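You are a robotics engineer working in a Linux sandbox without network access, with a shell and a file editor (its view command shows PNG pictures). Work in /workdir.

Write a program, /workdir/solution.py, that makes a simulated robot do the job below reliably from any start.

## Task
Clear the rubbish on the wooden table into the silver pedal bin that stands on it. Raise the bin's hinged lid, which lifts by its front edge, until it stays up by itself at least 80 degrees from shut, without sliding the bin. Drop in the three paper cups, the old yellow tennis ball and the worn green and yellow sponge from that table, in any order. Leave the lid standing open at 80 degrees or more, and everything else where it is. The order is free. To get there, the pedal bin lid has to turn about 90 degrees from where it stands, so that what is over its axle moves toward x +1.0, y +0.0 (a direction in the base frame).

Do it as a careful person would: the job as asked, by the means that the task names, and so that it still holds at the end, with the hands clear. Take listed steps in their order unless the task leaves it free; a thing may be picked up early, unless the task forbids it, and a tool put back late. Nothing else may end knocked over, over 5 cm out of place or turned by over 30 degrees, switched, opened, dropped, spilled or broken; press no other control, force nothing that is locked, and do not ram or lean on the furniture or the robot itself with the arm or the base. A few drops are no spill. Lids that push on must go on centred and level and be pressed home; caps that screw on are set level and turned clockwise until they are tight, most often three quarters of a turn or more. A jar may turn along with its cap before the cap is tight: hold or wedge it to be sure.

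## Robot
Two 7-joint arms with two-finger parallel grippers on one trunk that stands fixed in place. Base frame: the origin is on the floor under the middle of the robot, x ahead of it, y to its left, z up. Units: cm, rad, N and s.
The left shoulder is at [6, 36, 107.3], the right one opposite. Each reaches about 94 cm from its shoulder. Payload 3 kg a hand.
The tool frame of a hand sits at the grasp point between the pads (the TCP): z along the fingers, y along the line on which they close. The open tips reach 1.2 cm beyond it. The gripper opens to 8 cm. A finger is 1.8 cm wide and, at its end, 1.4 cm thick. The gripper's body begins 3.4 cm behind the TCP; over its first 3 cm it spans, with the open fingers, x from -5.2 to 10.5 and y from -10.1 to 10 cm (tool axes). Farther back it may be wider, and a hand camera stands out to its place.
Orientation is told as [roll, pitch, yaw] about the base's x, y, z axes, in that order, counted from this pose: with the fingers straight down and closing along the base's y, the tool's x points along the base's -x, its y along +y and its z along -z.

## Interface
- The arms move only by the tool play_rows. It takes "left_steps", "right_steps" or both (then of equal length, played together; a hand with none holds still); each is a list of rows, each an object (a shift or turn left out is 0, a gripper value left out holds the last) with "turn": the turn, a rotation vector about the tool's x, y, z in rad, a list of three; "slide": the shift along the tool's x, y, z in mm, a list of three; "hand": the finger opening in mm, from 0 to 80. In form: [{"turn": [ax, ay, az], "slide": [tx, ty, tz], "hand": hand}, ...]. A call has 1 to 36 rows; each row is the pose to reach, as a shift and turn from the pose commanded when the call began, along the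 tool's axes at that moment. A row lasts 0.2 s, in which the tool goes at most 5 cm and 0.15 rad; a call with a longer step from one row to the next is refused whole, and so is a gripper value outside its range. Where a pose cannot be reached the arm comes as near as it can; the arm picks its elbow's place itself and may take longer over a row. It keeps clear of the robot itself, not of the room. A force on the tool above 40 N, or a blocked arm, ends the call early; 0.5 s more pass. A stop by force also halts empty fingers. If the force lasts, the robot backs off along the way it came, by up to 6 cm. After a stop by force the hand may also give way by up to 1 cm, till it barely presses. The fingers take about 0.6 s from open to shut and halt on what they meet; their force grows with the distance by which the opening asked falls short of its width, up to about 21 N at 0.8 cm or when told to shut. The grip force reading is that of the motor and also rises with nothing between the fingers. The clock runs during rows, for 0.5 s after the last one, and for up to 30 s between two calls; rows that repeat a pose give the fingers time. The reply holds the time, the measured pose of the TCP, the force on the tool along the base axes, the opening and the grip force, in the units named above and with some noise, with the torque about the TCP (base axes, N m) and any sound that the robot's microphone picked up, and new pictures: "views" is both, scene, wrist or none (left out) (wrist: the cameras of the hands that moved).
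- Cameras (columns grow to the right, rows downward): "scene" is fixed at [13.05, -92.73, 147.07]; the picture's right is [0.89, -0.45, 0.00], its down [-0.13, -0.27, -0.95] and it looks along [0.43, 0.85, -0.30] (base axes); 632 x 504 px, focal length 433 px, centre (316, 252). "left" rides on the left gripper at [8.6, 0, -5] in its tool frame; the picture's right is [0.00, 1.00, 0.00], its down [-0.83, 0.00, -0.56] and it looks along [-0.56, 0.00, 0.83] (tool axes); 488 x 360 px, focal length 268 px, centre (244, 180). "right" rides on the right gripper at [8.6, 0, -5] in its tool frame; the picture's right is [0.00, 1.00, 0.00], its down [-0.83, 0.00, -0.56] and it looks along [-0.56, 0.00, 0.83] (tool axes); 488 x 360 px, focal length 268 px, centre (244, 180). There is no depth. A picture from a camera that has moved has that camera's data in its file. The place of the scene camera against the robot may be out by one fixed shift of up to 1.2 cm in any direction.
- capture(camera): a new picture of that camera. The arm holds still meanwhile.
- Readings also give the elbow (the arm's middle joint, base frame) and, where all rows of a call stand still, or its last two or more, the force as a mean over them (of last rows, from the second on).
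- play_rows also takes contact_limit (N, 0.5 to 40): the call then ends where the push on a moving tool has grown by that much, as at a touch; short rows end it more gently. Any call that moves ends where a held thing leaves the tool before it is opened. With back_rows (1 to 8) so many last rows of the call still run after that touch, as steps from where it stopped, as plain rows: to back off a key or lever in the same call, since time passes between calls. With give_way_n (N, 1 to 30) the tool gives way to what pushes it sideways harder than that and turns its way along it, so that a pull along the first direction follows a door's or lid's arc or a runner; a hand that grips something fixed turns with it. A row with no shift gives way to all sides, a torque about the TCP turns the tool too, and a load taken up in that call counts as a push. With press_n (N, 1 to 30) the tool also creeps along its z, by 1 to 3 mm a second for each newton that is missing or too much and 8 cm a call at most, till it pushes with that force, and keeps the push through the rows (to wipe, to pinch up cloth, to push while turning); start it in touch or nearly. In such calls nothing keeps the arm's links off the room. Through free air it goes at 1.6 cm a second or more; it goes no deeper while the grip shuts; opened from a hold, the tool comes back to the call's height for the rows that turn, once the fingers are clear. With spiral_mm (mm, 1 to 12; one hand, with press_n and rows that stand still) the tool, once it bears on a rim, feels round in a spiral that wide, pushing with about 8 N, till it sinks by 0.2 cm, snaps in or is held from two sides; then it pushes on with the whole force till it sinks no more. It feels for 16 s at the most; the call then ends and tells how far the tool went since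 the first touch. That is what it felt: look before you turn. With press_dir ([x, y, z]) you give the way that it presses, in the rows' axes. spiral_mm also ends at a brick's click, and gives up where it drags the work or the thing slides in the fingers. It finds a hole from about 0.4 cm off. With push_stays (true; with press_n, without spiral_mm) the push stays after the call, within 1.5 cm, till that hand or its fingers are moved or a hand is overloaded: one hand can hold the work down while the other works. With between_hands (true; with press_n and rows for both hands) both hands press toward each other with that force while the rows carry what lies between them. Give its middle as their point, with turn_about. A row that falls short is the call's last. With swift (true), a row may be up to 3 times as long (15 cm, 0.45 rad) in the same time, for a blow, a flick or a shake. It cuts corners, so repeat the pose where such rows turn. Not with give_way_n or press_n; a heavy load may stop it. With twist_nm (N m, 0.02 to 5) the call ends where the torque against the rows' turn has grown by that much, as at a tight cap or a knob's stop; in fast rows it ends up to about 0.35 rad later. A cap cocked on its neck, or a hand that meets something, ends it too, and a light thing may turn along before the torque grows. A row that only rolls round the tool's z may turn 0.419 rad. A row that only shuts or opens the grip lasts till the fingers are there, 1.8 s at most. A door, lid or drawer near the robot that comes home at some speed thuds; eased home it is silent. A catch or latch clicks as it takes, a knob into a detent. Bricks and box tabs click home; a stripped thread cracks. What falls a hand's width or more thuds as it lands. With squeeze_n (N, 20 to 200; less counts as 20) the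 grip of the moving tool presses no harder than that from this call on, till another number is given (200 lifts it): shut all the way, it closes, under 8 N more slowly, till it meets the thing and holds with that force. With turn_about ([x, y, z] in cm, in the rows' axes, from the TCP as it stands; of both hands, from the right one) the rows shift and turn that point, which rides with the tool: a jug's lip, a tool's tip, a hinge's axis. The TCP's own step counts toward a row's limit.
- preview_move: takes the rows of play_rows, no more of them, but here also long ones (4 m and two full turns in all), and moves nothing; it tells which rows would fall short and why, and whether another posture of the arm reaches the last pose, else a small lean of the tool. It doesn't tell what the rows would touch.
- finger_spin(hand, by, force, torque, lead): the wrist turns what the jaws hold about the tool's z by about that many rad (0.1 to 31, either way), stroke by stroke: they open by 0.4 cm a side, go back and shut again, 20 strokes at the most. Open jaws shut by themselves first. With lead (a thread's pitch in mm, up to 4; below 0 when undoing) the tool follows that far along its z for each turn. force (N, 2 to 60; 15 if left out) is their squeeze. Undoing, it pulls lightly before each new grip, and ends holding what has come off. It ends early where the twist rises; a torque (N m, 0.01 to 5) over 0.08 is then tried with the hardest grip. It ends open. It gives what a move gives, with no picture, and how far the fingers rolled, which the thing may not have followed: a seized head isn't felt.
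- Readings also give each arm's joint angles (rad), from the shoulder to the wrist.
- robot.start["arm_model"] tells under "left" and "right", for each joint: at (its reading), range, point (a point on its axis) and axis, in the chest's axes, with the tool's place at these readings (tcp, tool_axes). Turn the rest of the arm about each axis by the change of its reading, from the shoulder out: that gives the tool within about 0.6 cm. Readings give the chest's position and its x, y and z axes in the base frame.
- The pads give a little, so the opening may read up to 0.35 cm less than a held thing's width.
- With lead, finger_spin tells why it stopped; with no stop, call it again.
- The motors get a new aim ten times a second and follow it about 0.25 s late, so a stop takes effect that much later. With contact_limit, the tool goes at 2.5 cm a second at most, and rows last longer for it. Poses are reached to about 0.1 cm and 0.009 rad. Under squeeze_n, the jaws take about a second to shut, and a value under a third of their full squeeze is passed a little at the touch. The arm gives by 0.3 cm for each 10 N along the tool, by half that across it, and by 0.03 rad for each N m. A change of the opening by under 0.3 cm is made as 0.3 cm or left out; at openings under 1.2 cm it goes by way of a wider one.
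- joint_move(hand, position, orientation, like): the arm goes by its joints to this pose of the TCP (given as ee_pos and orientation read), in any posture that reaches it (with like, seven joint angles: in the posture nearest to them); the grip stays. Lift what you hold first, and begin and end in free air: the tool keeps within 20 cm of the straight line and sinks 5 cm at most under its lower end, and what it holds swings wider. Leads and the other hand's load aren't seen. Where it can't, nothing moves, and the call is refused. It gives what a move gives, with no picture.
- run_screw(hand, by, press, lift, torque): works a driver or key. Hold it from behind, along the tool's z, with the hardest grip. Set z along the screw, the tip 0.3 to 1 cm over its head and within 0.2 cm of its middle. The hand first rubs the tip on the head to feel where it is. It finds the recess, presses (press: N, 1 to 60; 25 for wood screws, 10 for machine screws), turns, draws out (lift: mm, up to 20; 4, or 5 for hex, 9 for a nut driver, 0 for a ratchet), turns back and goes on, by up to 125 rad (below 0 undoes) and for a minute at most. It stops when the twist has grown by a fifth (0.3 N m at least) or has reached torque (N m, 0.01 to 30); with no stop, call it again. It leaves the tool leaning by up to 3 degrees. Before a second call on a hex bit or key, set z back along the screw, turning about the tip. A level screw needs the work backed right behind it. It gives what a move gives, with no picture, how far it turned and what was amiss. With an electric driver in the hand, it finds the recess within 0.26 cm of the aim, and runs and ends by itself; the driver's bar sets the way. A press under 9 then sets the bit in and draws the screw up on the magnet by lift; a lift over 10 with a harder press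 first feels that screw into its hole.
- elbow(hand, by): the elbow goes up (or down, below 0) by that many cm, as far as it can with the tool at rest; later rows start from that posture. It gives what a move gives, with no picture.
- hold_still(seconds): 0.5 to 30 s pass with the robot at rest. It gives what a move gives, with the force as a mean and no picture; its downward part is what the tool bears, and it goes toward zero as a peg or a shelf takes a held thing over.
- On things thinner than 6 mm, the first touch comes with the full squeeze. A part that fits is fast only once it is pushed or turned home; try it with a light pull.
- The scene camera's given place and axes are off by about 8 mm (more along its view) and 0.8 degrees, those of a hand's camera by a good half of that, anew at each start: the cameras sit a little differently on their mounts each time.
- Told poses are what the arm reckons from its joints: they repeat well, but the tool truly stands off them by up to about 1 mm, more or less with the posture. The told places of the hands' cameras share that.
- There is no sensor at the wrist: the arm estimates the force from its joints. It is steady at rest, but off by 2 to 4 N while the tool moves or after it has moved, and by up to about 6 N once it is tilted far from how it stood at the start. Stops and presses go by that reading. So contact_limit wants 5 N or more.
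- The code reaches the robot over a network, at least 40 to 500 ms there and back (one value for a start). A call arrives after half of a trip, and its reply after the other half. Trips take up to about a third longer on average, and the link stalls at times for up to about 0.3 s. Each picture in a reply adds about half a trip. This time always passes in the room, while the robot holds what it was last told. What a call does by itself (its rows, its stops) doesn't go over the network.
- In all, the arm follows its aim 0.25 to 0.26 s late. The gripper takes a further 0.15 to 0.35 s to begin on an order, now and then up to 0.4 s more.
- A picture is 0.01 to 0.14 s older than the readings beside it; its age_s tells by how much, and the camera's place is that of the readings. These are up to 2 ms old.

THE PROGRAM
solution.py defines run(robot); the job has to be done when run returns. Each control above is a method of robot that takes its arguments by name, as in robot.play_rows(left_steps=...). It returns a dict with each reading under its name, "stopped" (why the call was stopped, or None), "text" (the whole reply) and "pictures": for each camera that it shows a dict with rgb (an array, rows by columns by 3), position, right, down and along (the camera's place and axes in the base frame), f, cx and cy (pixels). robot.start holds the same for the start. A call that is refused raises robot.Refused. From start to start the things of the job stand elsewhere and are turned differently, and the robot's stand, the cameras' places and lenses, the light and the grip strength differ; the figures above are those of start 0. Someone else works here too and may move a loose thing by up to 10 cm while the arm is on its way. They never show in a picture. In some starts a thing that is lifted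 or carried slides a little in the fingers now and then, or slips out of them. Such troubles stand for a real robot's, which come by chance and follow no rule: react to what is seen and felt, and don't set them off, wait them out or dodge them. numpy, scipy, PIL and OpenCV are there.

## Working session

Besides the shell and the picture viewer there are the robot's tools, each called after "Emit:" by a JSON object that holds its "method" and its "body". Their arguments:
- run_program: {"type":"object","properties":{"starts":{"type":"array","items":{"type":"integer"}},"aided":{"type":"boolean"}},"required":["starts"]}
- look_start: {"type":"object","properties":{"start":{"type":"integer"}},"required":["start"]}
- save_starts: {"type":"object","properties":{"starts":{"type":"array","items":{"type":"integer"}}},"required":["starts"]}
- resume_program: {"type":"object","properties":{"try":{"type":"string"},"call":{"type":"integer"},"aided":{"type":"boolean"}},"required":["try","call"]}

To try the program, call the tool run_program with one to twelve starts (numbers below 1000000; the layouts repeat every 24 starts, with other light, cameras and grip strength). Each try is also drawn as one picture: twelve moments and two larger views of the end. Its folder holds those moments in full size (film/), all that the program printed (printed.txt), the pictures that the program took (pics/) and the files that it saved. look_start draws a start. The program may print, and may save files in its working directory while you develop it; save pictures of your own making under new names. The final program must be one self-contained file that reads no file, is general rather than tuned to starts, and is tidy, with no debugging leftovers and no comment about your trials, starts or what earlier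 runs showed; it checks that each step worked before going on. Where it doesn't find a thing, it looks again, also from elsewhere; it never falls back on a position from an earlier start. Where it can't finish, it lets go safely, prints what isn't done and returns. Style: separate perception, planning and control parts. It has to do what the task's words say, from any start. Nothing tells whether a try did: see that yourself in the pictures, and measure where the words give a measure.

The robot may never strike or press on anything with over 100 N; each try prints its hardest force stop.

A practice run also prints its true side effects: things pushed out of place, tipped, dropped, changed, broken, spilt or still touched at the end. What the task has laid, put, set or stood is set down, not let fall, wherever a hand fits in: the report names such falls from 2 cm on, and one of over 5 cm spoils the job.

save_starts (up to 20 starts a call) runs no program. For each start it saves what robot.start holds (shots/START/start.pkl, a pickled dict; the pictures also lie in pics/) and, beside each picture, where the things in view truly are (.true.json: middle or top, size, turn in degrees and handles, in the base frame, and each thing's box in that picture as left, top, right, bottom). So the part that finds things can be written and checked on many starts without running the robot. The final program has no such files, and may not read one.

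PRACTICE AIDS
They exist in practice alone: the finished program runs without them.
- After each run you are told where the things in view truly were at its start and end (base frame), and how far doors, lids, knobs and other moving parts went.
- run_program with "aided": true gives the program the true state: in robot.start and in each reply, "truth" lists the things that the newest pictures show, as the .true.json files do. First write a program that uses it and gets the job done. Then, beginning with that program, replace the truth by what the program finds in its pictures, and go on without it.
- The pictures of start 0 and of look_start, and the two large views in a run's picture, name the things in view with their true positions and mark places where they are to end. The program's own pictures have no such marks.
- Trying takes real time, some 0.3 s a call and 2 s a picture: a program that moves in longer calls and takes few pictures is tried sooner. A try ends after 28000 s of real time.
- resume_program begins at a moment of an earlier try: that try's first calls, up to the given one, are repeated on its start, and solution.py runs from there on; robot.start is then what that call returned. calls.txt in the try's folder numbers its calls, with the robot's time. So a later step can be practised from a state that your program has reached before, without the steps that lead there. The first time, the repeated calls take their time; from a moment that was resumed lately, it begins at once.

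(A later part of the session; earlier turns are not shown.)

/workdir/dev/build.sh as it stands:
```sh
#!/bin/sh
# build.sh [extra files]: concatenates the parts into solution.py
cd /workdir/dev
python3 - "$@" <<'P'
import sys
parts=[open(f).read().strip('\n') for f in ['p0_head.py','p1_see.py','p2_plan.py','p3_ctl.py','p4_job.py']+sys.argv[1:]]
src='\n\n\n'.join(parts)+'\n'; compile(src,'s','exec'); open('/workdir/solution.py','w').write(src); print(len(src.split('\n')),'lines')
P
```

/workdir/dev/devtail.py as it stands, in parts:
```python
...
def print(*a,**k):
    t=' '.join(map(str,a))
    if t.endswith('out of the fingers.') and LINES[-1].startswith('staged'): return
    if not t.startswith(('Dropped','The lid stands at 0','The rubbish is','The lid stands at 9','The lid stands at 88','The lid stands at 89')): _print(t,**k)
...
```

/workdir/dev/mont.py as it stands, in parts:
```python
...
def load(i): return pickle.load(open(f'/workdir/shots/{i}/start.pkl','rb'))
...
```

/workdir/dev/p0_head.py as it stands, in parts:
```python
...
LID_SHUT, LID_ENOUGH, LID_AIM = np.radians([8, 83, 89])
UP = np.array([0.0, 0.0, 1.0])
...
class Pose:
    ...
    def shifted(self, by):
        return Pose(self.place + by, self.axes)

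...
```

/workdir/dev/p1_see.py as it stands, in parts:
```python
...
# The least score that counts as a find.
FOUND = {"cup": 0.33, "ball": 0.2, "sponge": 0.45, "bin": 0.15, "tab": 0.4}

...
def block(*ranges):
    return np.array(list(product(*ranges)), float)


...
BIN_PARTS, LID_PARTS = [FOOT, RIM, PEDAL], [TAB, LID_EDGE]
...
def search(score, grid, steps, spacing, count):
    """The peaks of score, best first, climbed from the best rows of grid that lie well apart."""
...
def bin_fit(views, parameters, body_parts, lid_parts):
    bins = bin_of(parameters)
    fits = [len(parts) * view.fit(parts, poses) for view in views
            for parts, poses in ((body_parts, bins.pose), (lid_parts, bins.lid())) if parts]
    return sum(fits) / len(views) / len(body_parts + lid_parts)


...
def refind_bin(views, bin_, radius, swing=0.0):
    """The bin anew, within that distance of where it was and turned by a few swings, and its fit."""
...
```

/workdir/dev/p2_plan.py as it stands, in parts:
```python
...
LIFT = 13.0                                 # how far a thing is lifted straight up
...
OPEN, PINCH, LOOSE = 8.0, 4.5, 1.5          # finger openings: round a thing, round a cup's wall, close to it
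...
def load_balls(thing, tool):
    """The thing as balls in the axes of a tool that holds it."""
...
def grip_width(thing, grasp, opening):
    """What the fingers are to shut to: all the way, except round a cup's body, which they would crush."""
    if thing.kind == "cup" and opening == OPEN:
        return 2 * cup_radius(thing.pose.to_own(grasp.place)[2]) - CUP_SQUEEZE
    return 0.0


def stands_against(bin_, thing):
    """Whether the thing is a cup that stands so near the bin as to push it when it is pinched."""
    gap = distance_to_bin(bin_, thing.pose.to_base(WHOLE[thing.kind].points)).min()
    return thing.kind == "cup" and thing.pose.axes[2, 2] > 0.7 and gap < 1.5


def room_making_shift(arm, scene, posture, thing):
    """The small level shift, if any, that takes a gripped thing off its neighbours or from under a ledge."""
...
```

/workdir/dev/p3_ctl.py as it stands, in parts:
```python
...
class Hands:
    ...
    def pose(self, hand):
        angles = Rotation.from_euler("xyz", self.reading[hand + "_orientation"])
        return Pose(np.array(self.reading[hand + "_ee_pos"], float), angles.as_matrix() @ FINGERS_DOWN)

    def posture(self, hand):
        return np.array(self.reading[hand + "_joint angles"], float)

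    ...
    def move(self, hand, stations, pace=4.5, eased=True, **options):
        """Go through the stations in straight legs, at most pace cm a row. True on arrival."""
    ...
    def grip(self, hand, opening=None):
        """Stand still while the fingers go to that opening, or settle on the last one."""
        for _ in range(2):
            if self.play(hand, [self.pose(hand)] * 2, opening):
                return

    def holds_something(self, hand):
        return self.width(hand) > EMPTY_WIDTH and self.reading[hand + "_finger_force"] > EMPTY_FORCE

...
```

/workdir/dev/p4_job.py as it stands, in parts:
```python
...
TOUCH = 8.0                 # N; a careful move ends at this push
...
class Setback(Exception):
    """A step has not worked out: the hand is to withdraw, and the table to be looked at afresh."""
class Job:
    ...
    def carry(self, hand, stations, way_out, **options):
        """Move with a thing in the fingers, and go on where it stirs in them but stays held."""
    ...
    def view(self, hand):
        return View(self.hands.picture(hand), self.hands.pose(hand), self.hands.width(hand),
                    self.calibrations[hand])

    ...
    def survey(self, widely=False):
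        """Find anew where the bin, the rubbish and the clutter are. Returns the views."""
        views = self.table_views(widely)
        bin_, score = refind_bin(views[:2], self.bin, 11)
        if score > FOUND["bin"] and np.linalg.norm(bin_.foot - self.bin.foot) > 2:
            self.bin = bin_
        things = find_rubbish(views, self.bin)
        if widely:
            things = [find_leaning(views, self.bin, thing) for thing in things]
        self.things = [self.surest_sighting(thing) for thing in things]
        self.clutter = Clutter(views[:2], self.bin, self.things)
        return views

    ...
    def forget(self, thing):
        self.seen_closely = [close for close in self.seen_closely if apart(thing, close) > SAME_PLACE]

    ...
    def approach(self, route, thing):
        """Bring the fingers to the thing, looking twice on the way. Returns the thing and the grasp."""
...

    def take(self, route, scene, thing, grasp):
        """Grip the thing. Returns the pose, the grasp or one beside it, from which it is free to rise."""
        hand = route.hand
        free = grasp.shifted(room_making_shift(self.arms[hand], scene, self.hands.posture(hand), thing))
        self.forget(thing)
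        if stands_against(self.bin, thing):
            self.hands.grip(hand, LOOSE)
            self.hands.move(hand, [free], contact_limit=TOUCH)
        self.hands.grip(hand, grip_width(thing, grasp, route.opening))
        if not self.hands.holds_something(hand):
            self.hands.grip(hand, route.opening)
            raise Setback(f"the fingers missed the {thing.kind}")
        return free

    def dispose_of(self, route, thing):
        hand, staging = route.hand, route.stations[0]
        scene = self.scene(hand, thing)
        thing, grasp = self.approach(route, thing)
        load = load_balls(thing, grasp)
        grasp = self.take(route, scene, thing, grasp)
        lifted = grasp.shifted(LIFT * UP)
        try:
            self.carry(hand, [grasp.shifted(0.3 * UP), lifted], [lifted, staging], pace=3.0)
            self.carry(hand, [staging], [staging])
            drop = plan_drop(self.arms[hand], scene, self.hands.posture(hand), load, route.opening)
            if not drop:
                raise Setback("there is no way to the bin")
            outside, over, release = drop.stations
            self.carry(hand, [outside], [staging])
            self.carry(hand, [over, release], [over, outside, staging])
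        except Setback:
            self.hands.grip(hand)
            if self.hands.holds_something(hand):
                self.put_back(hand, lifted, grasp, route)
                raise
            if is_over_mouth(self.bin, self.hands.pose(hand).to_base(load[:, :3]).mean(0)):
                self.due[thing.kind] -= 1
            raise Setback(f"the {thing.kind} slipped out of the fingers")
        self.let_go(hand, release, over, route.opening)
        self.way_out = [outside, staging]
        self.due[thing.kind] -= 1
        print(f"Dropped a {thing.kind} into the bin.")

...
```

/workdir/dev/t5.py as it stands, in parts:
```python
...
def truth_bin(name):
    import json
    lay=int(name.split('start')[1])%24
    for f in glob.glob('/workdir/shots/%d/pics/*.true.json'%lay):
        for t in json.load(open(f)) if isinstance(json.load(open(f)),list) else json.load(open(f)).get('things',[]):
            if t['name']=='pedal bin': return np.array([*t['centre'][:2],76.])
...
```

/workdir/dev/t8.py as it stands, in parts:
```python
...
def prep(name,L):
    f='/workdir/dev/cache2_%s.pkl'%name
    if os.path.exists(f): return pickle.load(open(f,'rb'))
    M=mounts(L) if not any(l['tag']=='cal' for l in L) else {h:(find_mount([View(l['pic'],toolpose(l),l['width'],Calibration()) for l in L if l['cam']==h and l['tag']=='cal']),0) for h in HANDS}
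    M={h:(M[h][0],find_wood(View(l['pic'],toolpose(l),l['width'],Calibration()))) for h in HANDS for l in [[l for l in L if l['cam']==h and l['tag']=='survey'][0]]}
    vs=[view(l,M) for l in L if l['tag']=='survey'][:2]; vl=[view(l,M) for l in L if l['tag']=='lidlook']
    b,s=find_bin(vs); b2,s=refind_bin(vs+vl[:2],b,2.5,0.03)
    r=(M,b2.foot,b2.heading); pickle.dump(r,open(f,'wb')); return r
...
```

```bash
cd /workdir/dev; ./build.sh devtail.py; cat > l12.py <<'E'
from t8 import *
from multiprocessing import Pool
def work(d):
    name=d.split('/')[-2]; L=pickle.load(open(d,'rb'))
    if sum(l['tag']=='cal' for l in L)<4: return None
    M,foot,hd=prep(name,L); tb=truth_bin(name)
    S=[l for l in L if l['tag']=='survey']; out=[]
    for k,ang in ((2,0.),(4,LID_AIM),(len(S)-2,LID_AIM)):
        if len(S)<12 : return None
        vs=[view(l,M) for l in S[k:k+2]]
        span = np.linspace(-11, 11, 31); g = block(span, span, [0], [0]) + [*tb[:2], 0, ang]
        pk,sc=search(lambda p: bin_fit(vs, p, BIN_PARTS, LID_PARTS), g,[0.35, 0.35, 0, 0], 2.5, 6)
        ok=np.linalg.norm(pk[:,:2]-tb[:2],axis=1)<1.5
        out.append((sc[ok].max() if ok.any() else 0,sc[~ok].max(),np.linalg.norm(pk[0,:2]-tb[:2])))
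    return name,int(name.split('start')[1])%24,np.array(out)
if __name__=='__main__':
    D=sorted(glob.glob('/workdir/runs/04[0-8]_*/log.pkl')+glob.glob('/workdir/runs/050*/log.pkl')+glob.glob('/workdir/runs/03[0-9]_*/log.pkl'))
    seen=set(); D=[d for d in D if not (d.split('start')[1] in seen or seen.add(d.split('start')[1]))]
    R=[r for r in Pool(2).map(work,D) if r]
    for lay in range(24):
        r=np.array([x[2] for x in R if x[1]==lay])
        if len(r): print(lay,len(r),'true',r[...,0].min(0),'false',r[...,1].max(0),'ratio',(r[...,0]/r[...,1]).min(0),'err',r[...,2].max(0))
E
time python3 l12.py
```

```text
1477 lines
0 3 true [0.38 0.24 0.24] false [0.29 0.15 0.16] ratio [1.38 1.82 1.53] err [0.56 0.4  1.16]
1 2 true [0.43 0.3  0.31] false [0.24 0.19 0.2 ] ratio [1.79 1.69 1.64] err [0.58 0.42 0.47]
2 4 true [0.27 0.22 0.22] false [0.2  0.18 0.17] ratio [1.57 1.2  1.35] err [0.4  0.49 0.52]
3 3 true [0.42 0.26 0.26] false [0.27 0.19 0.19] ratio [1.69 1.48 1.49] err [1.02 1.16 1.03]
4 3 true [0.39 0.26 0.26] false [0.3  0.16 0.18] ratio [1.57 1.59 1.63] err [0.6  0.6  0.63]
5 2 true [0.49 0.32 0.32] false [0.27 0.18 0.18] ratio [1.82 1.78 1.75] err [0.44 0.46 0.48]
6 2 true [0.44 0.3  0.31] false [0.27 0.17 0.18] ratio [1.7  1.81 1.8 ] err [0.59 0.63 0.49]
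7 2 true [0.43 0.31 0.31] false [0.25 0.18 0.18] ratio [1.84 1.81 1.82] err [0.41 0.23 0.23]
8 2 true [0.49 0.29 0.29] false [0.28 0.19 0.18] ratio [1.83 1.9  1.85] err [0.51 0.56 0.48]
9 1 true [0.5  0.32 0.32] false [0.29 0.13 0.16] ratio [1.74 2.47 2.03] err [0.34 0.28 0.25]
10 2 true [0.42 0.29 0.31] false [0.27 0.19 0.18] ratio [1.63 1.61 1.74] err [0.58 0.57 0.51]
11 1 true [0.4  0.26 0.28] false [0.22 0.12 0.15] ratio [1.83 2.21 1.79] err [0.68 0.56 0.54]
12 2 true [0.5  0.34 0.33] false [0.27 0.18 0.16] ratio [1.88 1.92 2.02] err [0.36 0.31 0.41]
13 3 true [0.4  0.23 0.24] false [0.3  0.13 0.15] ratio [1.56 1.78 1.62] err [0.56 0.71 0.67]
14 3 true [0.38 0.27 0.28] false [0.24 0.16 0.16] ratio [1.73 1.83 1.75] err [0.46 0.43 0.42]
15 2 true [0.45 0.28 0.27] false [0.29 0.17 0.17] ratio [1.82 1.69 1.63] err [0.36 0.61 0.74]
16 2 true [0.44 0.33 0.34] false [0.25 0.18 0.14] ratio [1.81 1.87 2.4 ] err [0.46 0.44 0.53]
17 3 true [0.35 0.26 0.24] false [0.2  0.15 0.16] ratio [2.05 1.91 1.5 ] err [0.27 0.18 0.17]
18 2 true [0.36 0.29 0.28] false [0.19 0.15 0.16] ratio [1.92 2.25 1.82] err [0.19 0.16 0.14]
19 3 true [0.38 0.26 0.25] false [0.28 0.15 0.15] ratio [1.59 1.94 2.08] err [0.9  0.73 0.83]
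20 6 true [0.29 0.19 0.26] false [0.19 0.12 0.15] ratio [1.61 1.81 1.86] err [0.62 0.7  0.63]
22 3 true [0.45 0.27 0.26] false [0.3  0.16 0.16] ratio [1.75 1.75 1.87] err [0.53 0.49 0.49]
real	0m42.316s
user	1m16.747s
sys	0m5.824s
```

```bash
cd /workdir/dev; python3 - <<'E'
s=open('p4_job.py').read()
old='''        bin_, score = refind_bin(views[:2], self.bin, 11)
        if score > FOUND["bin"] and np.linalg.norm(bin_.foot - self.bin.foot) > 2:
            self.bin = bin_
'''
new='''        moved_bin, score = refind_bin(views[:2], self.bin, 11)
        if score > max(FOUND["bin"], 1.3 * refind_bin(views[:2], self.bin, 1.4)[1]):
            self.bin = moved_bin
'''
assert old in s; open('p4_job.py','w').write(s.replace(old,new))
s=open('p1_see.py').read()
s=s.replace('"bin": 0.15','"bin": 0.2'); open('p1_see.py','w').write(s)
E
./build.sh devtail.py
```

```text
1477 lines
```

Emit:
{"method": "run_program", "body": {"starts": [800,801,802,803,804,805,806,807,808,809,810,811]}}

```text
start 800: the program ran to its end; ended at 462 s after 180 calls; force stops 0; side effects: none; picture: runs/052_start800/film.png
truly, at the start (base frame, cm): pedal bin lid middle [64.9, 0.0, 112.3], turned to -0.0 degrees (shut 0.0, open 94.0); paper cup middle [54.4, -20.9, 81.6], turned 121.0 degrees; pedal bin middle [65.0, 0.0, 93.2], turned -90.0 degrees; paper cup middle [55.2, 21.5, 81.6], turned -80.0 degrees; paper cup middle [75.3, -22.3, 81.6], turned 50.0 degrees; tennis ball middle [66.8, 18.3, 79.3], turned -86.0 degrees; sponge middle [33.4, 19.1, 77.6]
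truly, at the end (base frame, cm): pedal bin lid middle [78.7, 0.0, 123.5], turned to 89.2 degrees (shut 0.0, open 94.0); pedal bin middle [65.0, 0.0, 93.2], turned -90.0 degrees
truly, parts that move: pedal bin lid turns from 0 (shut) to 94 (open) degrees: -0 at the start, -0 to 89.2 on the way, 89.2 at the end; pedal turns from 0 (shut) to 6 (open) degrees: -0 at the start, -0 to -0 on the way, -0 at the end; table box left latch turns from 0 (shut) to 150 (open) degrees: 148 at the start, 148 to 148 on the way, 148 at the end; table box carry handle turns from 0 (shut) to 92 (open) degrees: -0 at the start, -0 to -0 on the way, -0 at the end
Setback: the cup is not where it was seen before.
   cup [ 78.5 -30.3] up1.0 s0.34/0.69 d0.2 right c1.2 n160 tilt11 o4.5

start 801: the program ran to its end; ended at 409 s after 153 calls; force stops 0; side effects: none; picture: runs/052_start801/film.png
truly, at the start (base frame, cm): pedal bin lid middle [69.9, 5.0, 112.3], turned to -0.0 degrees (shut 0.0, open 94.0); paper cup middle [56.9, -24.0, 81.6], turned -20.0 degrees; pedal bin middle [70.0, 5.0, 93.2], turned -90.0 degrees; paper cup middle [57.9, 40.6, 81.6], turned 59.0 degrees; paper cup middle [84.6, -22.2, 81.6], turned 19.0 degrees; tennis ball middle [78.0, 38.7, 79.3], turned 71.0 degrees; sponge middle [38.3, 27.8, 77.6]
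truly, at the end (base frame, cm): pedal bin lid middle [83.9, 5.0, 123.5], turned to 90.0 degrees (shut 0.0, open 94.0); pedal bin middle [70.0, 5.0, 93.2], turned -90.0 degrees
truly, parts that move: pedal bin lid turns from 0 (shut) to 94 (open) degrees: -0 at the start, -0 to 90 on the way, 90 at the end; pedal turns from 0 (shut) to 6 (open) degrees: -0 at the start, -0 to -0 on the way, -0 at the end; table box left latch turns from 0 (shut) to 150 (open) degrees: 148 at the start, 148 to 148 on the way, 148 at the end; table box carry handle turns from 0 (shut) to 92 (open) degrees: -0 at the start, -0 to -0 on the way, -0 at the end

start 802: the program ran to its end; ended at 371 s after 155 calls; force stops 0; side effects: none; picture: runs/052_start802/film.png
truly, at the start (base frame, cm): pedal bin lid middle [59.9, -5.0, 112.3], turned to -0.0 degrees (shut 0.0, open 94.0); paper cup middle [46.2, -29.5, 81.6], turned -91.0 degrees; pedal bin middle [60.0, -5.0, 93.2], turned -90.0 degrees; paper cup middle [60.3, 26.6, 81.6], turned -148.0 degrees; paper cup middle [85.4, -34.0, 81.6], turned 159.0 degrees; tennis ball middle [81.1, 14.8, 79.3], turned -125.0 degrees; sponge middle [29.1, 2.4, 77.6]
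truly, at the end (base frame, cm): pedal bin lid middle [73.6, -5.0, 123.5], turned to 88.4 degrees (shut 0.0, open 94.0); pedal bin middle [60.0, -5.0, 93.2], turned -90.0 degrees; paper cup middle [57.3, -4.9, 93.5], turned 170.0 degrees
truly, parts that move: pedal bin lid turns from 0 (shut) to 94 (open) degrees: -0 at the start, -0 to 88.4 on the way, 88.4 at the end; pedal turns from 0 (shut) to 6 (open) degrees: -0 at the start, -0 to -0 on the way, -0 at the end; table box left latch turns from 0 (shut) to 150 (open) degrees: 148 at the start, 148 to 148 on the way, 148 at the end; table box carry handle turns from 0 (shut) to 92 (open) degrees: -0 at the start, -0 to -0 on the way, -0 at the end

start 803: the program ran to its end; ended at 441 s after 183 calls; force stops 0; side effects: none; picture: runs/052_start803/film.png
truly, at the start (base frame, cm): pedal bin lid middle [59.9, -5.0, 112.3], turned to -0.0 degrees (shut 0.0, open 94.0); paper cup middle [51.7, -25.2, 81.6], turned -25.0 degrees; pedal bin middle [60.0, -5.0, 93.2], turned -90.0 degrees; paper cup middle [52.2, 15.3, 81.6], turned -13.0 degrees; paper cup middle [67.0, -28.6, 81.6], turned -29.0 degrees; tennis ball middle [46.3, 31.6, 79.3], turned 18.0 degrees; sponge middle [28.9, -0.1, 77.6]
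truly, at the end (base frame, cm): pedal bin lid middle [73.8, -5.0, 123.5], turned to 89.3 degrees (shut 0.0, open 94.0); pedal bin middle [60.0, -5.0, 93.2], turned -90.0 degrees; paper cup middle [61.4, -0.5, 92.3], turned -11.0 degrees
truly, parts that move: pedal bin lid turns from 0 (shut) to 94 (open) degrees: -0 at the start, -0 to 89.3 on the way, 89.3 at the end; pedal turns from 0 (shut) to 6 (open) degrees: -0 at the start, -0 to -0 on the way, -0 at the end; table box left latch turns from 0 (shut) to 150 (open) degrees: 148 at the start, 148 to 148 on the way, 148 at the end; table box carry handle turns from 0 (shut) to 92 (open) degrees: -0 at the start, -0 to -0 on the way, -0 at the end
Setback: the cup is not where it was seen before.

start 804: the program ran to its end; ended at 504 s after 182 calls; force stops 0; side effects: none; picture: runs/052_start804/film.png
truly, at the start (base frame, cm): pedal bin lid middle [64.9, 0.0, 112.3], turned to -0.0 degrees (shut 0.0, open 94.0); paper cup middle [60.2, -24.1, 81.6], turned 180.0 degrees; pedal bin middle [65.0, 0.0, 93.2], turned -90.0 degrees; paper cup middle [50.5, 38.5, 81.6], turned -77.0 degrees; paper cup middle [72.4, -22.8, 81.6], turned -25.0 degrees; tennis ball middle [68.6, 20.1, 79.3], turned 131.0 degrees; sponge middle [28.4, 34.1, 77.6]
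truly, at the end (base frame, cm): pedal bin lid middle [78.9, 0.0, 123.5], turned to 90.0 degrees (shut 0.0, open 94.0); pedal bin middle [65.0, 0.0, 93.2], turned -90.0 degrees; paper cup middle [67.2, 5.6, 93.1], turned -154.0 degrees
truly, parts that move: pedal bin lid turns from 0 (shut) to 94 (open) degrees: -0 at the start, -0 to 90 on the way, 90 at the end; pedal turns from 0 (shut) to 6 (open) degrees: -0 at the start, -0 to -0 on the way, -0 at the end; table box left latch turns from 0 (shut) to 150 (open) degrees: 148 at the start, 148 to 148 on the way, 148 at the end; table box carry handle turns from 0 (shut) to 92 (open) degrees: -0 at the start, -0 to -0 on the way, -0 at the end
   sponge [28.3 34. ] up1.0 s0.93/0.99 d0.3 left c8.4 n49 tilt40 o8.0
Setback: the cup is not where it was seen before.

start 805: the program ran to its end; ended at 380 s after 152 calls; force stops 0; side effects: none; picture: runs/052_start805/film.png
truly, at the start (base frame, cm): pedal bin lid middle [74.9, 5.0, 112.3], turned to -0.0 degrees (shut 0.0, open 94.0); paper cup middle [61.5, -26.2, 81.6], turned -25.0 degrees; pedal bin middle [75.0, 5.0, 93.2], turned -90.0 degrees; paper cup middle [87.4, 28.7, 81.6], turned 47.0 degrees; paper cup middle [76.0, -21.3, 81.6], turned -118.0 degrees; tennis ball middle [61.4, 41.0, 79.3], turned 49.0 degrees; sponge middle [53.8, 11.8, 77.6]
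truly, at the end (base frame, cm): pedal bin lid middle [88.6, 5.0, 123.5], turned to 88.4 degrees (shut 0.0, open 94.0); pedal bin middle [75.0, 5.0, 93.2], turned -90.0 degrees
truly, parts that move: pedal bin lid turns from 0 (shut) to 94 (open) degrees: -0 at the start, -0 to 88.4 on the way, 88.4 at the end; pedal turns from 0 (shut) to 6 (open) degrees: -0 at the start, -0 to -0 on the way, -0 at the end; table box left latch turns from 0 (shut) to 150 (open) degrees: 148 at the start, 148 to 148 on the way, 148 at the end; table box right latch turns from 0 (shut) to 150 (open) degrees: 148 at the start, 148 to 148 on the way, 148 at the end; table box carry handle turns from 0 (shut) to 92 (open) degrees: -0 at the start, -0 to -0 on the way, -0 at the end
The lid stands at 85 degrees.
   sponge [53.7 11.7] up1.0 s0.91/0.77 d0.6 right c7.4 n48 tilt20 o8.0
The lid stands at 85 degrees.

start 806: the program ran to its end; ended at 380 s after 155 calls; force stops 0; side effects: none; picture: runs/052_start806/film.png
truly, at the start (base frame, cm): pedal bin lid middle [64.9, -10.0, 112.3], turned to -0.0 degrees (shut 0.0, open 94.0); paper cup middle [56.1, -31.8, 81.6], turned -81.0 degrees; pedal bin middle [65.0, -10.0, 93.2], turned -90.0 degrees; paper cup middle [54.2, 10.6, 81.6], turned -32.0 degrees; paper cup middle [88.9, -28.0, 81.6], turned 80.0 degrees; tennis ball middle [70.1, 13.5, 79.3], turned 27.0 degrees; sponge middle [53.6, 25.7, 77.6]
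truly, at the end (base frame, cm): pedal bin lid middle [78.9, -10.0, 123.5], turned to 90.0 degrees (shut 0.0, open 94.0); pedal bin middle [65.0, -10.0, 93.2], turned -90.0 degrees
truly, parts that move: pedal bin lid turns from 0 (shut) to 94 (open) degrees: -0 at the start, -0 to 90 on the way, 90 at the end; pedal turns from 0 (shut) to 6 (open) degrees: -0 at the start, -0 to -0 on the way, -0 at the end; table box left latch turns from 0 (shut) to 150 (open) degrees: 148 at the start, 148 to 148 on the way, 148 at the end; table box carry handle turns from 0 (shut) to 92 (open) degrees: -0 at the start, -0 to -0 on the way, -0 at the end

start 807: the program ran to its end; ended at 611 s after 245 calls; force stops 1, the hardest at 40 N; side effects: none; picture: runs/052_start807/film.png
truly, at the start (base frame, cm): pedal bin lid middle [64.9, 0.0, 112.3], turned to -0.0 degrees (shut 0.0, open 94.0); paper cup middle [58.2, -29.7, 81.6], turned 34.0 degrees; pedal bin middle [65.0, 0.0, 93.2], turned -90.0 degrees; paper cup middle [71.9, 28.6, 81.6], turned 112.0 degrees; paper cup middle [81.2, -26.0, 81.6], turned 168.0 degrees; tennis ball middle [52.7, 38.1, 79.3], turned 8.0 degrees; sponge middle [59.7, 22.0, 77.6]
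truly, at the end (base frame, cm): pedal bin lid middle [78.8, 0.0, 123.5], turned to 89.4 degrees (shut 0.0, open 94.0); pedal bin middle [65.0, 0.0, 93.2], turned -90.0 degrees
truly, parts that move: pedal bin lid turns from 0 (shut) to 94 (open) degrees: -0 at the start, -0 to 89.4 on the way, 89.4 at the end; pedal turns from 0 (shut) to 6 (open) degrees: -0 at the start, -0 to -0 on the way, -0 at the end; table box left latch turns from 0 (shut) to 150 (open) degrees: 148 at the start, 148 to 148 on the way, 148 at the end; table box carry handle turns from 0 (shut) to 92 (open) degrees: -0 at the start, -0 to -0 on the way, -0 at the end
   [73 play_rows] stopped in row 6 (right hand): the held thing left the tool; the commanded pose is now the  ['cup [ 58.1 -29.6] up1.0 s0.49/0.67 d0.3 right c0.8 n71 tilt11 o4.5']
Setback: the cup slipped out of the fingers.
   [166 play_rows] stopped in row 8 (right hand): the held thing left the tool; the commanded pose is now the  ['cup [ 81.1 -25.9] up1.0 s0.86/0.67 d0.6 right c0.7 n164 tilt5 o4.5']
Setback: the cup slipped out of the fingers.
   [196 play_rows] stopped in row 3 (right hand): the force on the tool passed its limit at 40 N (the reading  ['cup [ 78.  -26.6] up1.0 s0.85/0.67 d0.6 right c0.7 n194 tilt5 o4.5']
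   [199 play_rows] stopped in row 2 (right hand): the force on the tool changed by as much as was asked; the   ['cup [ 78.  -26.6] up1.0 s0.85/0.67 d0.6 right c0.7 n194 tilt5 o4.5']
Setback: the right hand did not get its load where it was sent.

start 808: the program ran to its end; ended at 446 s after 180 calls; force stops 0; side effects: none; picture: runs/052_start808/film.png
truly, at the start (base frame, cm): pedal bin lid middle [59.9, -5.0, 112.3], turned to -0.0 degrees (shut 0.0, open 94.0); paper cup middle [61.7, -35.6, 81.6], turned -132.0 degrees; pedal bin middle [60.0, -5.0, 93.2], turned -90.0 degrees; paper cup middle [46.1, 33.6, 81.6], turned -21.0 degrees; paper cup middle [80.7, -32.5, 81.6], turned -124.0 degrees; tennis ball middle [66.6, 29.7, 79.3], turned -6.0 degrees; sponge middle [34.4, -14.3, 77.6]
truly, at the end (base frame, cm): pedal bin lid middle [73.8, -5.0, 123.5], turned to 89.3 degrees (shut 0.0, open 94.0); paper cup middle [62.0, -9.2, 94.2], turned -168.0 degrees; pedal bin middle [60.0, -5.0, 93.2], turned -90.0 degrees; paper cup middle [59.8, 2.9, 87.4], turned -115.0 degrees
truly, parts that move: pedal bin lid turns from 0 (shut) to 94 (open) degrees: -0 at the start, -0 to 89.3 on the way, 89.3 at the end; pedal turns from 0 (shut) to 6 (open) degrees: -0 at the start, -0 to -0 on the way, -0 at the end; table box left latch turns from 0 (shut) to 150 (open) degrees: 148 at the start, 148 to 148 on the way, 148 at the end; table box carry handle turns from 0 (shut) to 92 (open) degrees: -0 at the start, -0 to -0 on the way, -0 at the end
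Setback: the cup is not where it was seen before.

start 809: the program ran to its end; ended at 460 s after 183 calls; force stops 0; side effects: none; picture: runs/052_start809/film.png
truly, at the start (base frame, cm): pedal bin lid middle [59.9, 10.0, 112.3], turned to -0.0 degrees (shut 0.0, open 94.0); paper cup middle [47.5, -21.9, 81.6], turned 85.0 degrees; pedal bin middle [60.0, 10.0, 93.2], turned -90.0 degrees; paper cup middle [51.6, 40.4, 81.6], turned -93.0 degrees; paper cup middle [59.6, -18.7, 81.6], turned -177.0 degrees; tennis ball middle [64.2, 40.8, 79.3], turned 95.0 degrees; sponge middle [34.4, 11.9, 77.6]
truly, at the end (base frame, cm): pedal bin lid middle [73.7, 10.0, 123.5], turned to 88.8 degrees (shut 0.0, open 94.0); pedal bin middle [60.0, 10.0, 93.2], turned -90.0 degrees
truly, parts that move: pedal bin lid turns from 0 (shut) to 94 (open) degrees: -0 at the start, -0 to 88.8 on the way, 88.8 at the end; pedal turns from 0 (shut) to 6 (open) degrees: -0 at the start, -0 to -0 on the way, -0 at the end; table box left latch turns from 0 (shut) to 150 (open) degrees: 148 at the start, 148 to 148 on the way, 148 at the end; table box carry handle turns from 0 (shut) to 92 (open) degrees: -0 at the start, -0 to -0 on the way, -0 at the end
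Setback: the cup is not where it was seen before.

start 810: the program ran to its end; ended at 402 s after 155 calls; force stops 0; side effects: none; picture: runs/052_start810/film.png
truly, at the start (base frame, cm): pedal bin lid middle [59.9, 15.0, 112.3], turned to -0.0 degrees (shut 0.0, open 94.0); paper cup middle [50.7, -9.0, 81.6], turned -171.0 degrees; pedal bin middle [60.0, 15.0, 93.2], turned -90.0 degrees; paper cup middle [47.9, 42.0, 81.6], turned 77.0 degrees; paper cup middle [68.8, -7.0, 81.6], turned 38.0 degrees; tennis ball middle [82.2, 40.9, 79.3], turned -101.0 degrees; sponge middle [26.6, 23.4, 77.6]
truly, at the end (base frame, cm): pedal bin lid middle [73.6, 15.0, 123.5], turned to 88.5 degrees (shut 0.0, open 94.0); pedal bin middle [60.0, 15.0, 93.2], turned -90.0 degrees
truly, parts that move: pedal bin lid turns from 0 (shut) to 94 (open) degrees: -0 at the start, -0 to 88.5 on the way, 88.5 at the end; pedal turns from 0 (shut) to 6 (open) degrees: -0 at the start, -0 to -0 on the way, -0 at the end; table box left latch turns from 0 (shut) to 150 (open) degrees: 148 at the start, 148 to 148 on the way, 148 at the end; table box carry handle turns from 0 (shut) to 92 (open) degrees: -0 at the start, -0 to -0 on the way, -0 at the end
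The lid stands at 87 degrees.

start 811: the program ran to its end; ended at 364 s after 155 calls; force stops 0; side effects: none; picture: runs/052_start811/film.png
truly, at the start (base frame, cm): pedal bin lid middle [59.9, -5.0, 112.3], turned to -0.0 degrees (shut 0.0, open 94.0); paper cup middle [68.9, -29.7, 81.6], turned -51.0 degrees; pedal bin middle [60.0, -5.0, 93.2], turned -90.0 degrees; paper cup middle [45.9, 26.9, 81.6], turned 160.0 degrees; paper cup middle [83.5, -23.5, 81.6], turned -83.0 degrees; tennis ball middle [60.6, 21.6, 79.3], turned 22.0 degrees; sponge middle [28.9, 26.6, 77.6]
truly, at the end (base frame, cm): pedal bin lid middle [73.8, -5.0, 123.5], turned to 89.5 degrees (shut 0.0, open 94.0); pedal bin middle [60.0, -5.0, 93.2], turned -90.0 degrees; paper cup middle [63.3, 2.2, 93.6], turned -87.0 degrees
truly, parts that move: pedal bin lid turns from 0 (shut) to 94 (open) degrees: -0 at the start, -0 to 89.5 on the way, 89.5 at the end; pedal turns from 0 (shut) to 6 (open) degrees: -0 at the start, -0 to -0 on the way, -0 at the end; table box left latch turns from 0 (shut) to 150 (open) degrees: 148 at the start, 148 to 148 on the way, 148 at the end; table box carry handle turns from 0 (shut) to 92 (open) degrees: -0 at the start, -0 to -0 on the way, -0 at the end
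```

```bash
cd /workdir/runs/052_start807; sed -n 160,204p rd.txt | cut -c1-140; cat lines.txt | tail -12; cat printed.txt | cut -c1-700; ls film pics | head -30
```

```text
160 play_rows t400.3  L [ 31.   36.  142.3] w8.00 f0.0 R [ 78.7 -26.9  98. ] w4.47 f0.0 
161 capture t400.3  L [ 31.   36.  142.3] w8.00 f0.0 R [ 78.7 -26.9  98. ] w4.47 f0.0 
162 play_rows t405.2  L [ 31.   36.  142.3] w8.00 f0.0 R [ 77.7 -26.8  91.6] w4.47 f0.2 
163 capture t405.2  L [ 31.   36.  142.3] w8.00 f0.0 R [ 77.7 -26.8  91.6] w4.47 f0.2 
164 play_rows t409.8  L [ 31.   36.  142.3] w8.00 f0.2 R [ 77.1 -27.   85.1] w4.47 f0.1 
165 play_rows t411.4 0.0 L [ 31.   36.  142.3] w8.00 f0.1 R [ 77.3 -27.   85.9] w0.52 f39.1 
166 play_rows t413.8  L [ 31.   36.  142.3] w8.00 f0.0 R [ 77.1 -27.   97.3] w0.00 f26.6 thud
167 play_rows t414.8  L [ 31.   36.  142.3] w8.00 f0.1 R [ 77.1 -27.   97.3] w0.00 f27.1 
168 play_rows t415.9  L [ 31.   36.  142.3] w8.00 f0.0 R [ 77.1 -27.   97.3] w0.00 f27.6 
169 play_rows t418.7  L [ 31.   36.  142.3] w8.00 f0.1 R [ 63.5 -28.9 124.5] w0.00 f27.1 
170 play_rows t422.6 80.0 L [ 31.   36.  142.3] w8.00 f0.0 R [ 31.  -36.  142.3] w8.00 f0.0 
171 capture t422.6  L [ 31.   36.  142.3] w8.00 f0.0 R [ 31.  -36.  142.3] w8.00 f0.0 
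172 capture t422.6  L [ 31.   36.  142.3] w8.00 f0.0 R [ 31.  -36.  142.3] w8.00 f0.0 
173 play_rows t425.0  L [ 39.   28.  138.3] w8.00 f0.0 R [ 31.  -36.  142.3] w8.00 f0.2 
174 capture t425.0  L [ 39.   28.  138.3] w8.00 f0.0 R [ 31.  -36.  142.3] w8.00 f0.2 
175 play_rows t428.3  L [ 36.   41.  142.3] w8.00 f0.0 R [ 31.  -36.  142.3] w8.00 f0.0 
176 capture t428.3  L [ 36.   41.  142.3] w8.00 f0.0 R [ 31.  -36.  142.3] w8.00 f0.0 
177 play_rows t432.6  L [ 51.   51.  137.3] w8.00 f0.1 R [ 31.  -36.  142.3] w8.00 f0.1 
178 capture t432.6  L [ 51.   51.  137.3] w8.00 f0.1 R [ 31.  -36.  142.3] w8.00 f0.1 
179 play_rows t435.6 80.0 L [ 30.8  36.1 142.3] w8.00 f0.0 R [ 30.9 -36.  142.3] w8.00 f0.0 
180 play_rows t437.4  L [ 30.9  36.1 142.2] w8.00 f0.0 R [ 39.  -28.  138.3] w8.00 f0.0 
181 capture t437.4  L [ 30.9  36.1 142.2] w8.00 f0.0 R [ 39.  -28.  138.3] w8.00 f0.0 
182 play_rows t440.8  L [ 30.9  36.1 142.2] w8.00 f0.1 R [ 35.9 -41.  142.2] w8.00 f0.1 
183 capture t440.8  L [ 30.9  36.1 142.2] w8.00 f0.1 R [ 35.9 -41.  142.2] w8.00 f0.1 
184 play_rows t445.1  L [ 30.9  36.1 142.2] w8.00 f0.1 R [ 51.1 -50.9 137.3] w8.00 f0.1 
185 capture t445.1  L [ 30.9  36.1 142.2] w8.00 f0.1 R [ 51.1 -50.9 137.3] w8.00 f0.1 
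186 play_rows t448.0 80.0 L [ 30.9  36.1 142.2] w8.00 f0.0 R [ 30.8 -36.2 142.4] w8.00 f0.0 
187 joint_move t449.0  L [ 30.9  36.1 142.2] w8.00 f0.0 R [ 31.  -36.  142.3] w8.00 f0.0 
188 play_rows t470.0 45.0 L [ 30.9  36.1 142.2] w8.00 f0.1 R [ 63.6 -29.3 124.3] w4.50 f0.0 
189 play_rows t472.0  L [ 30.9  36.1 142.2] w8.00 f0.1 R [ 71.2 -28.2 107.4] w4.50 f0.1 
190 play_rows t476.8  L [ 30.9  36.1 142.2] w8.00 f0.1 R [ 75.4 -27.7  98.1] w4.50 f0.1 
191 capture t476.8  L [ 30.9  36.1 142.2] w8.00 f0.1 R [ 75.4 -27.7  98.1] w4.50 f0.1 
192 play_rows t481.5  L [ 30.9  36.1 142.2] w8.00 f0.1 R [ 74.6 -27.5  91.6] w4.50 f0.0 
193 capture t481.5  L [ 30.9  36.1 142.2] w8.00 f0.1 R [ 74.6 -27.5  91.6] w4.50 f0.0 
194 play_rows t486.6  L [ 30.9  36.1 142.2] w8.00 f0.0 R [ 73.9 -27.6  85.1] w4.50 f0.2 
195 play_rows t488.2 0.0 L [ 30.9  36.1 142.2] w8.00 f0.0 R [ 74.1 -27.6  85.6] w0.42 f38.4 
196 play_rows t489.4  L [ 30.9  36.1 142.2] w8.00 f0.0 R [ 74.1 -27.7  86.2] w0.27 f39.1 
197 play_rows t490.5  L [ 30.9  36.1 142.2] w8.00 f0.0 R [ 74.1 -27.7  86.2] w0.27 f39.0 
198 play_rows t496.6  L [ 30.9  36.1 142.2] w8.00 f0.0 R [ 73.7 -27.7  88.7] w0.26 f39.0 
199 play_rows t498.5  L [ 30.9  36.1 142.2] w8.00 f0.1 R [ 73.8 -27.7  86.4] w0.26 f39.0 
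200 play_rows t500.4 45.0 L [ 30.9  36.1 142.2] w8.00 f0.1 R [ 73.8 -27.7  86.4] w4.52 f0.0 
201 play_rows t503.9  L [ 30.9  36.1 142.2] w8.00 f0.0 R [ 63.7 -29.3 124.5] w4.52 f0.1 
202 play_rows t507.8 80.0 L [ 30.9  36.1 142.2] w8.00 f0.1 R [ 30.9 -36.1 142.2] w8.00 f0.0 
203 capture t507.8  L [ 30.9  36.1 142.2] w8.00 f0.1 R [ 30.9 -36.1 142.2] w8.00 f0.0 
204 capture t507.8  L [ 30.9  36.1 142.2] w8.00 f0.1 R [ 30.9 -36.1 142.2] w8.00 f0.0 
POST dq0.08 gap3.0/3.6 sh0.99 sw-0.0
sponge [59.7 22.2] up1.0 s0.87/0.99 d0.4 left c2.1 n101 tilt0 o8.0
POST dq0.09 gap4.8/5.4 sh0.83 sw0.5
cup [ 59.8 -27.1] up1.0 s0.52/0.72 d0.3 right c0.4 n122 tilt5 o4.5
POST dq0.01 gap3.8/3.9 sh0.94 sw-0.0
cup [71.9 28.5] up1.0 s0.83/0.90 d0.2 left c1.0 n143 tilt5 o4.5
POST dq0.05 gap3.4/3.0 sh0.95 sw0.0
cup [ 81.1 -25.9] up1.0 s0.86/0.67 d0.6 right c0.7 n164 tilt5 o4.5
POST dq0.05 gap4.0/3.5 sh0.95 sw0.0
cup [ 78.  -26.6] up1.0 s0.85/0.67 d0.6 right c0.7 n194 tilt5 o4.5
POST dq0.03 gap4.7/4.2 sh0.98 sw0.0
cup [ 76.2 -27. ] up1.0 s0.84/0.58 d0.6 right c0.9 n226 tilt11 o4.5
   [73 play_rows] stopped in row 6 (right hand): the held thing left the tool; the commanded pose is now the  ['cup [ 58.1 -29.6] up1.0 s0.49/0.67 d0.3 right c0.8 n71 tilt11 o4.5']
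Setback: the cup slipped out of the fingers.
   [166 play_rows] stopped in row 8 (right hand): the held thing left the tool; the commanded pose is now the  ['cup [ 81.1 -25.9] up1.0 s0.86/0.67 d0.6 right c0.7 n164 tilt5 o4.5']
Setback: the cup slipped out of the fingers.
   [196 play_rows] stopped in row 3 (right hand): the force on the tool passed its limit at 40 N (the reading  ['cup [ 78.  -26.6] up1.0 s0.85/0.67 d0.6 right c0.7 n194 tilt5 o4.5']
   [199 play_rows] stopped in row 2 (right hand): the force on the tool changed by as much as was asked; the   ['cup [ 78.  -26.6] up1.0 s0.85/0.67 d0.6 right c0.7 n194 tilt5 o4.5']
Setback: the right hand did not get its load where it was sent.
film:
00_0s.png
01_26s.png
02_56s.png
03_85s.png
04_119s.png
05_149s.png
06_191s.png
07_249s.png
08_320s.png
09_405s.png
10_497s.png
11_611s.png

pics:
000_left.json
000_left.png
000_right.json
000_right.png
000_scene.json
000_scene.png
001_left.json
001_left.png
004_left.json
004_left.png
005_right.json
005_right.png
009_right.json
009_right.png
010_left.json
```

View /workdir/runs/052_start807/film.png

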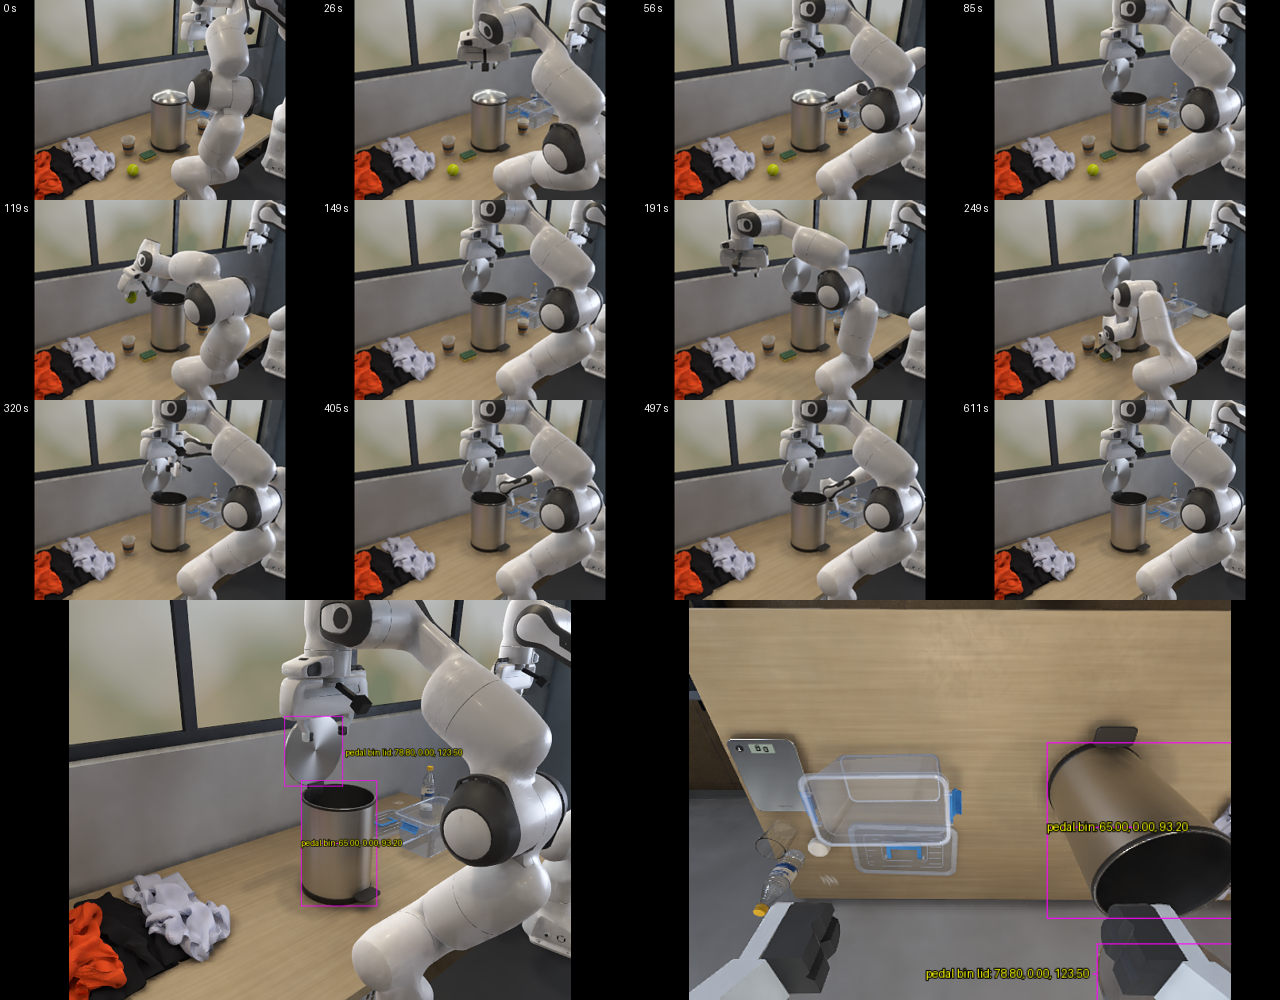

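```bash
cd /workdir/dev; cat > l13.py <<'E'
import glob,re,numpy as np
R=[]
for f in sorted(glob.glob('/workdir/runs/0[345]*/rd.txt')):
    try: LL=open(f.replace('rd.txt','lines.txt')).read().split('\n')
    except FileNotFoundError: continue
    rd={int(l.split()[0]):l for l in open(f) if l.strip()}
    for l in LL:
        m=re.match(r'cup .* up1.0 .* (left|right) c\S+ n(\d+) tilt(\d+) o4.5',l)
        if not m or int(m[2])+2 not in rd: continue
        n=int(m[2]); k='L' if m[1]=='left' else 'R'
        def g(i):
            x=re.search(k+r' \[(.*?)\] w(\S+) f(\S+)',rd[i]); return np.array(x[1].split(),float),float(x[2]),float(x[3])
        a,b,c=g(n),g(n+1),g(n+2)
        if b[1]>1: continue
        R.append((f.split('/')[-2],n,int(m[3]),a[0][2],b[0][2]-a[0][2],np.linalg.norm((b[0]-a[0])[:2]),b[1],b[2],c[1]))
dz=np.array([r[4] for r in R]); print(len(R),np.round(np.percentile(dz,[10,50,75,90,95,99]),2))
for t in sorted({r[2] for r in R}):
    x=[r[4] for r in R if r[2]==t]; print('tilt',t,len(x),np.round(np.percentile(x,[50,90,100]),2))
for lo,hi in ((0,22),(22,30),(30,36),(36,60)):
    x=[r[4] for r in R if lo<=r[7]<hi]; print('force',lo,hi,len(x),np.round(np.percentile(x,[50,90,100]),2))
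for r in sorted(R,key=lambda r:-r[4])[:14]: print(r[:3],np.round(r[3:],2))
E
python3 l13.py
```

```text
288 [0.1 0.3 0.4 0.6 0.7 0.8]
tilt 5 157 [0.3  0.54 0.9 ]
tilt 11 74 [0.4 0.7 0.8]
tilt 21 40 [0.2  0.51 0.8 ]
tilt 30 10 [0.1  0.11 0.2 ]
tilt 40 7 [0.1  0.24 0.3 ]
force 0 22 10 [0.25 0.41 0.5 ]
force 22 30 99 [0.2 0.4 0.6]
force 30 36 71 [0.3 0.6 0.8]
force 36 60 108 [0.3  0.73 0.9 ]
('039_start209', 229, 5) [85.1   0.9   0.28  0.47 42.9   0.44]
('048_start92', 123, 5) [85.2   0.9   0.22  0.4  43.8   0.38]
('036_start199', 65, 5) [85.1   0.8   0.28  0.49 43.9   0.42]
('042_start610', 63, 11) [85.1   0.8   0.14  0.46 39.    0.38]
('050_start188', 134, 5) [85.1   0.8   0.22  0.36 37.8   0.3 ]
('050_start92', 107, 5) [85.1   0.8   0.22  0.4  44.    0.35]
('052_start807', 164, 5) [85.1   0.8   0.2   0.52 39.1   0.  ]
('035_start196', 99, 11) [85.2   0.8   0.22  0.49 40.4   0.44]
('035_start208', 196, 11) [85.2   0.8   0.22  0.47 39.3   0.37]
('037_start195', 197, 11) [85.2   0.8   0.1   0.38 33.2   0.3 ]
('037_start199', 305, 11) [85.2   0.8   0.2   0.38 44.    0.32]
('052_start802', 91, 21) [85.2   0.8   0.22  0.51 39.1   0.43]
('030_start172', 185, 11) [85.1   0.7   0.22  0.55 36.1   0.43]
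('035_start200', 63, 5) [85.1   0.7   0.22  0.47 37.3   0.35]
```

```bash
cd /workdir/dev; python3 - <<'E'
s=open('p4_job.py').read()
a=s.index('    def take(self'); b=s.index('            self.carry(hand, [staging], [staging])')
s=s[:a]+'''    def take(self, route, scene, thing, grasp):
        """Grip the thing and draw it to where it is free to rise. Returns the grasp there."""
        hand, draw_first = route.hand, stands_against(self.bin, thing)
        shift = room_making_shift(self.arms[hand], scene, self.hands.posture(hand), thing)
        self.forget(thing)
        if draw_first:
            self.hands.grip(hand, LOOSE)
            self.hands.move(hand, [grasp.shifted(shift)], contact_limit=TOUCH)
        self.hands.grip(hand, grip_width(thing, grasp, route.opening))
        if not self.hands.holds_something(hand):
            self.hands.grip(hand, route.opening)
            raise Setback(f"the fingers missed the {thing.kind}")
        if shift.any() and not draw_first:
            self.hands.move(hand, [self.hands.pose(hand).shifted(shift + 0.5 * UP)])
        return grasp.shifted(shift)

    def dispose_of(self, route, thing):
        hand, staging = route.hand, route.stations[0]
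        scene = self.scene(hand, thing)
        thing, grasp = self.approach(route, thing)
        load = load_balls(thing, grasp)
        grasp = self.take(route, scene, thing, grasp)
        lifted = grasp.shifted(LIFT * UP)
        try:
            self.carry(hand, [lifted], [lifted, staging], pace=3.0)
'''+s[b:]
open('p4_job.py','w').write(s)
E
cd ../runs; grep -h "The lid stands at" */printed.txt | sort | uniq -c; grep -l "stands at 8[0-6]" */printed.txt | tr '\n' ' '
```

```text
     33 The lid stands at 0 degrees.
      3 The lid stands at 1 degrees.
      1 The lid stands at 100 degrees.
      1 The lid stands at 60 degrees.
      1 The lid stands at 76 degrees.
      2 The lid stands at 84 degrees.
      4 The lid stands at 85 degrees.
     11 The lid stands at 86 degrees.
     12 The lid stands at 87 degrees.
     18 The lid stands at 88 degrees.
     15 The lid stands at 89 degrees.
     34 The lid stands at 90 degrees.
      4 The lid stands at 91 degrees.
      2 The lid stands at 92 degrees.
021_start72/printed.txt 022_start100/printed.txt 022_start104/printed.txt 026_start108/printed.txt 026_start111/printed.txt 027_start245/printed.txt 048_start20/printed.txt 048_start68/printed.txt 050_start188/printed.txt 050_start68/printed.txt 052_start805/printed.txt 
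```

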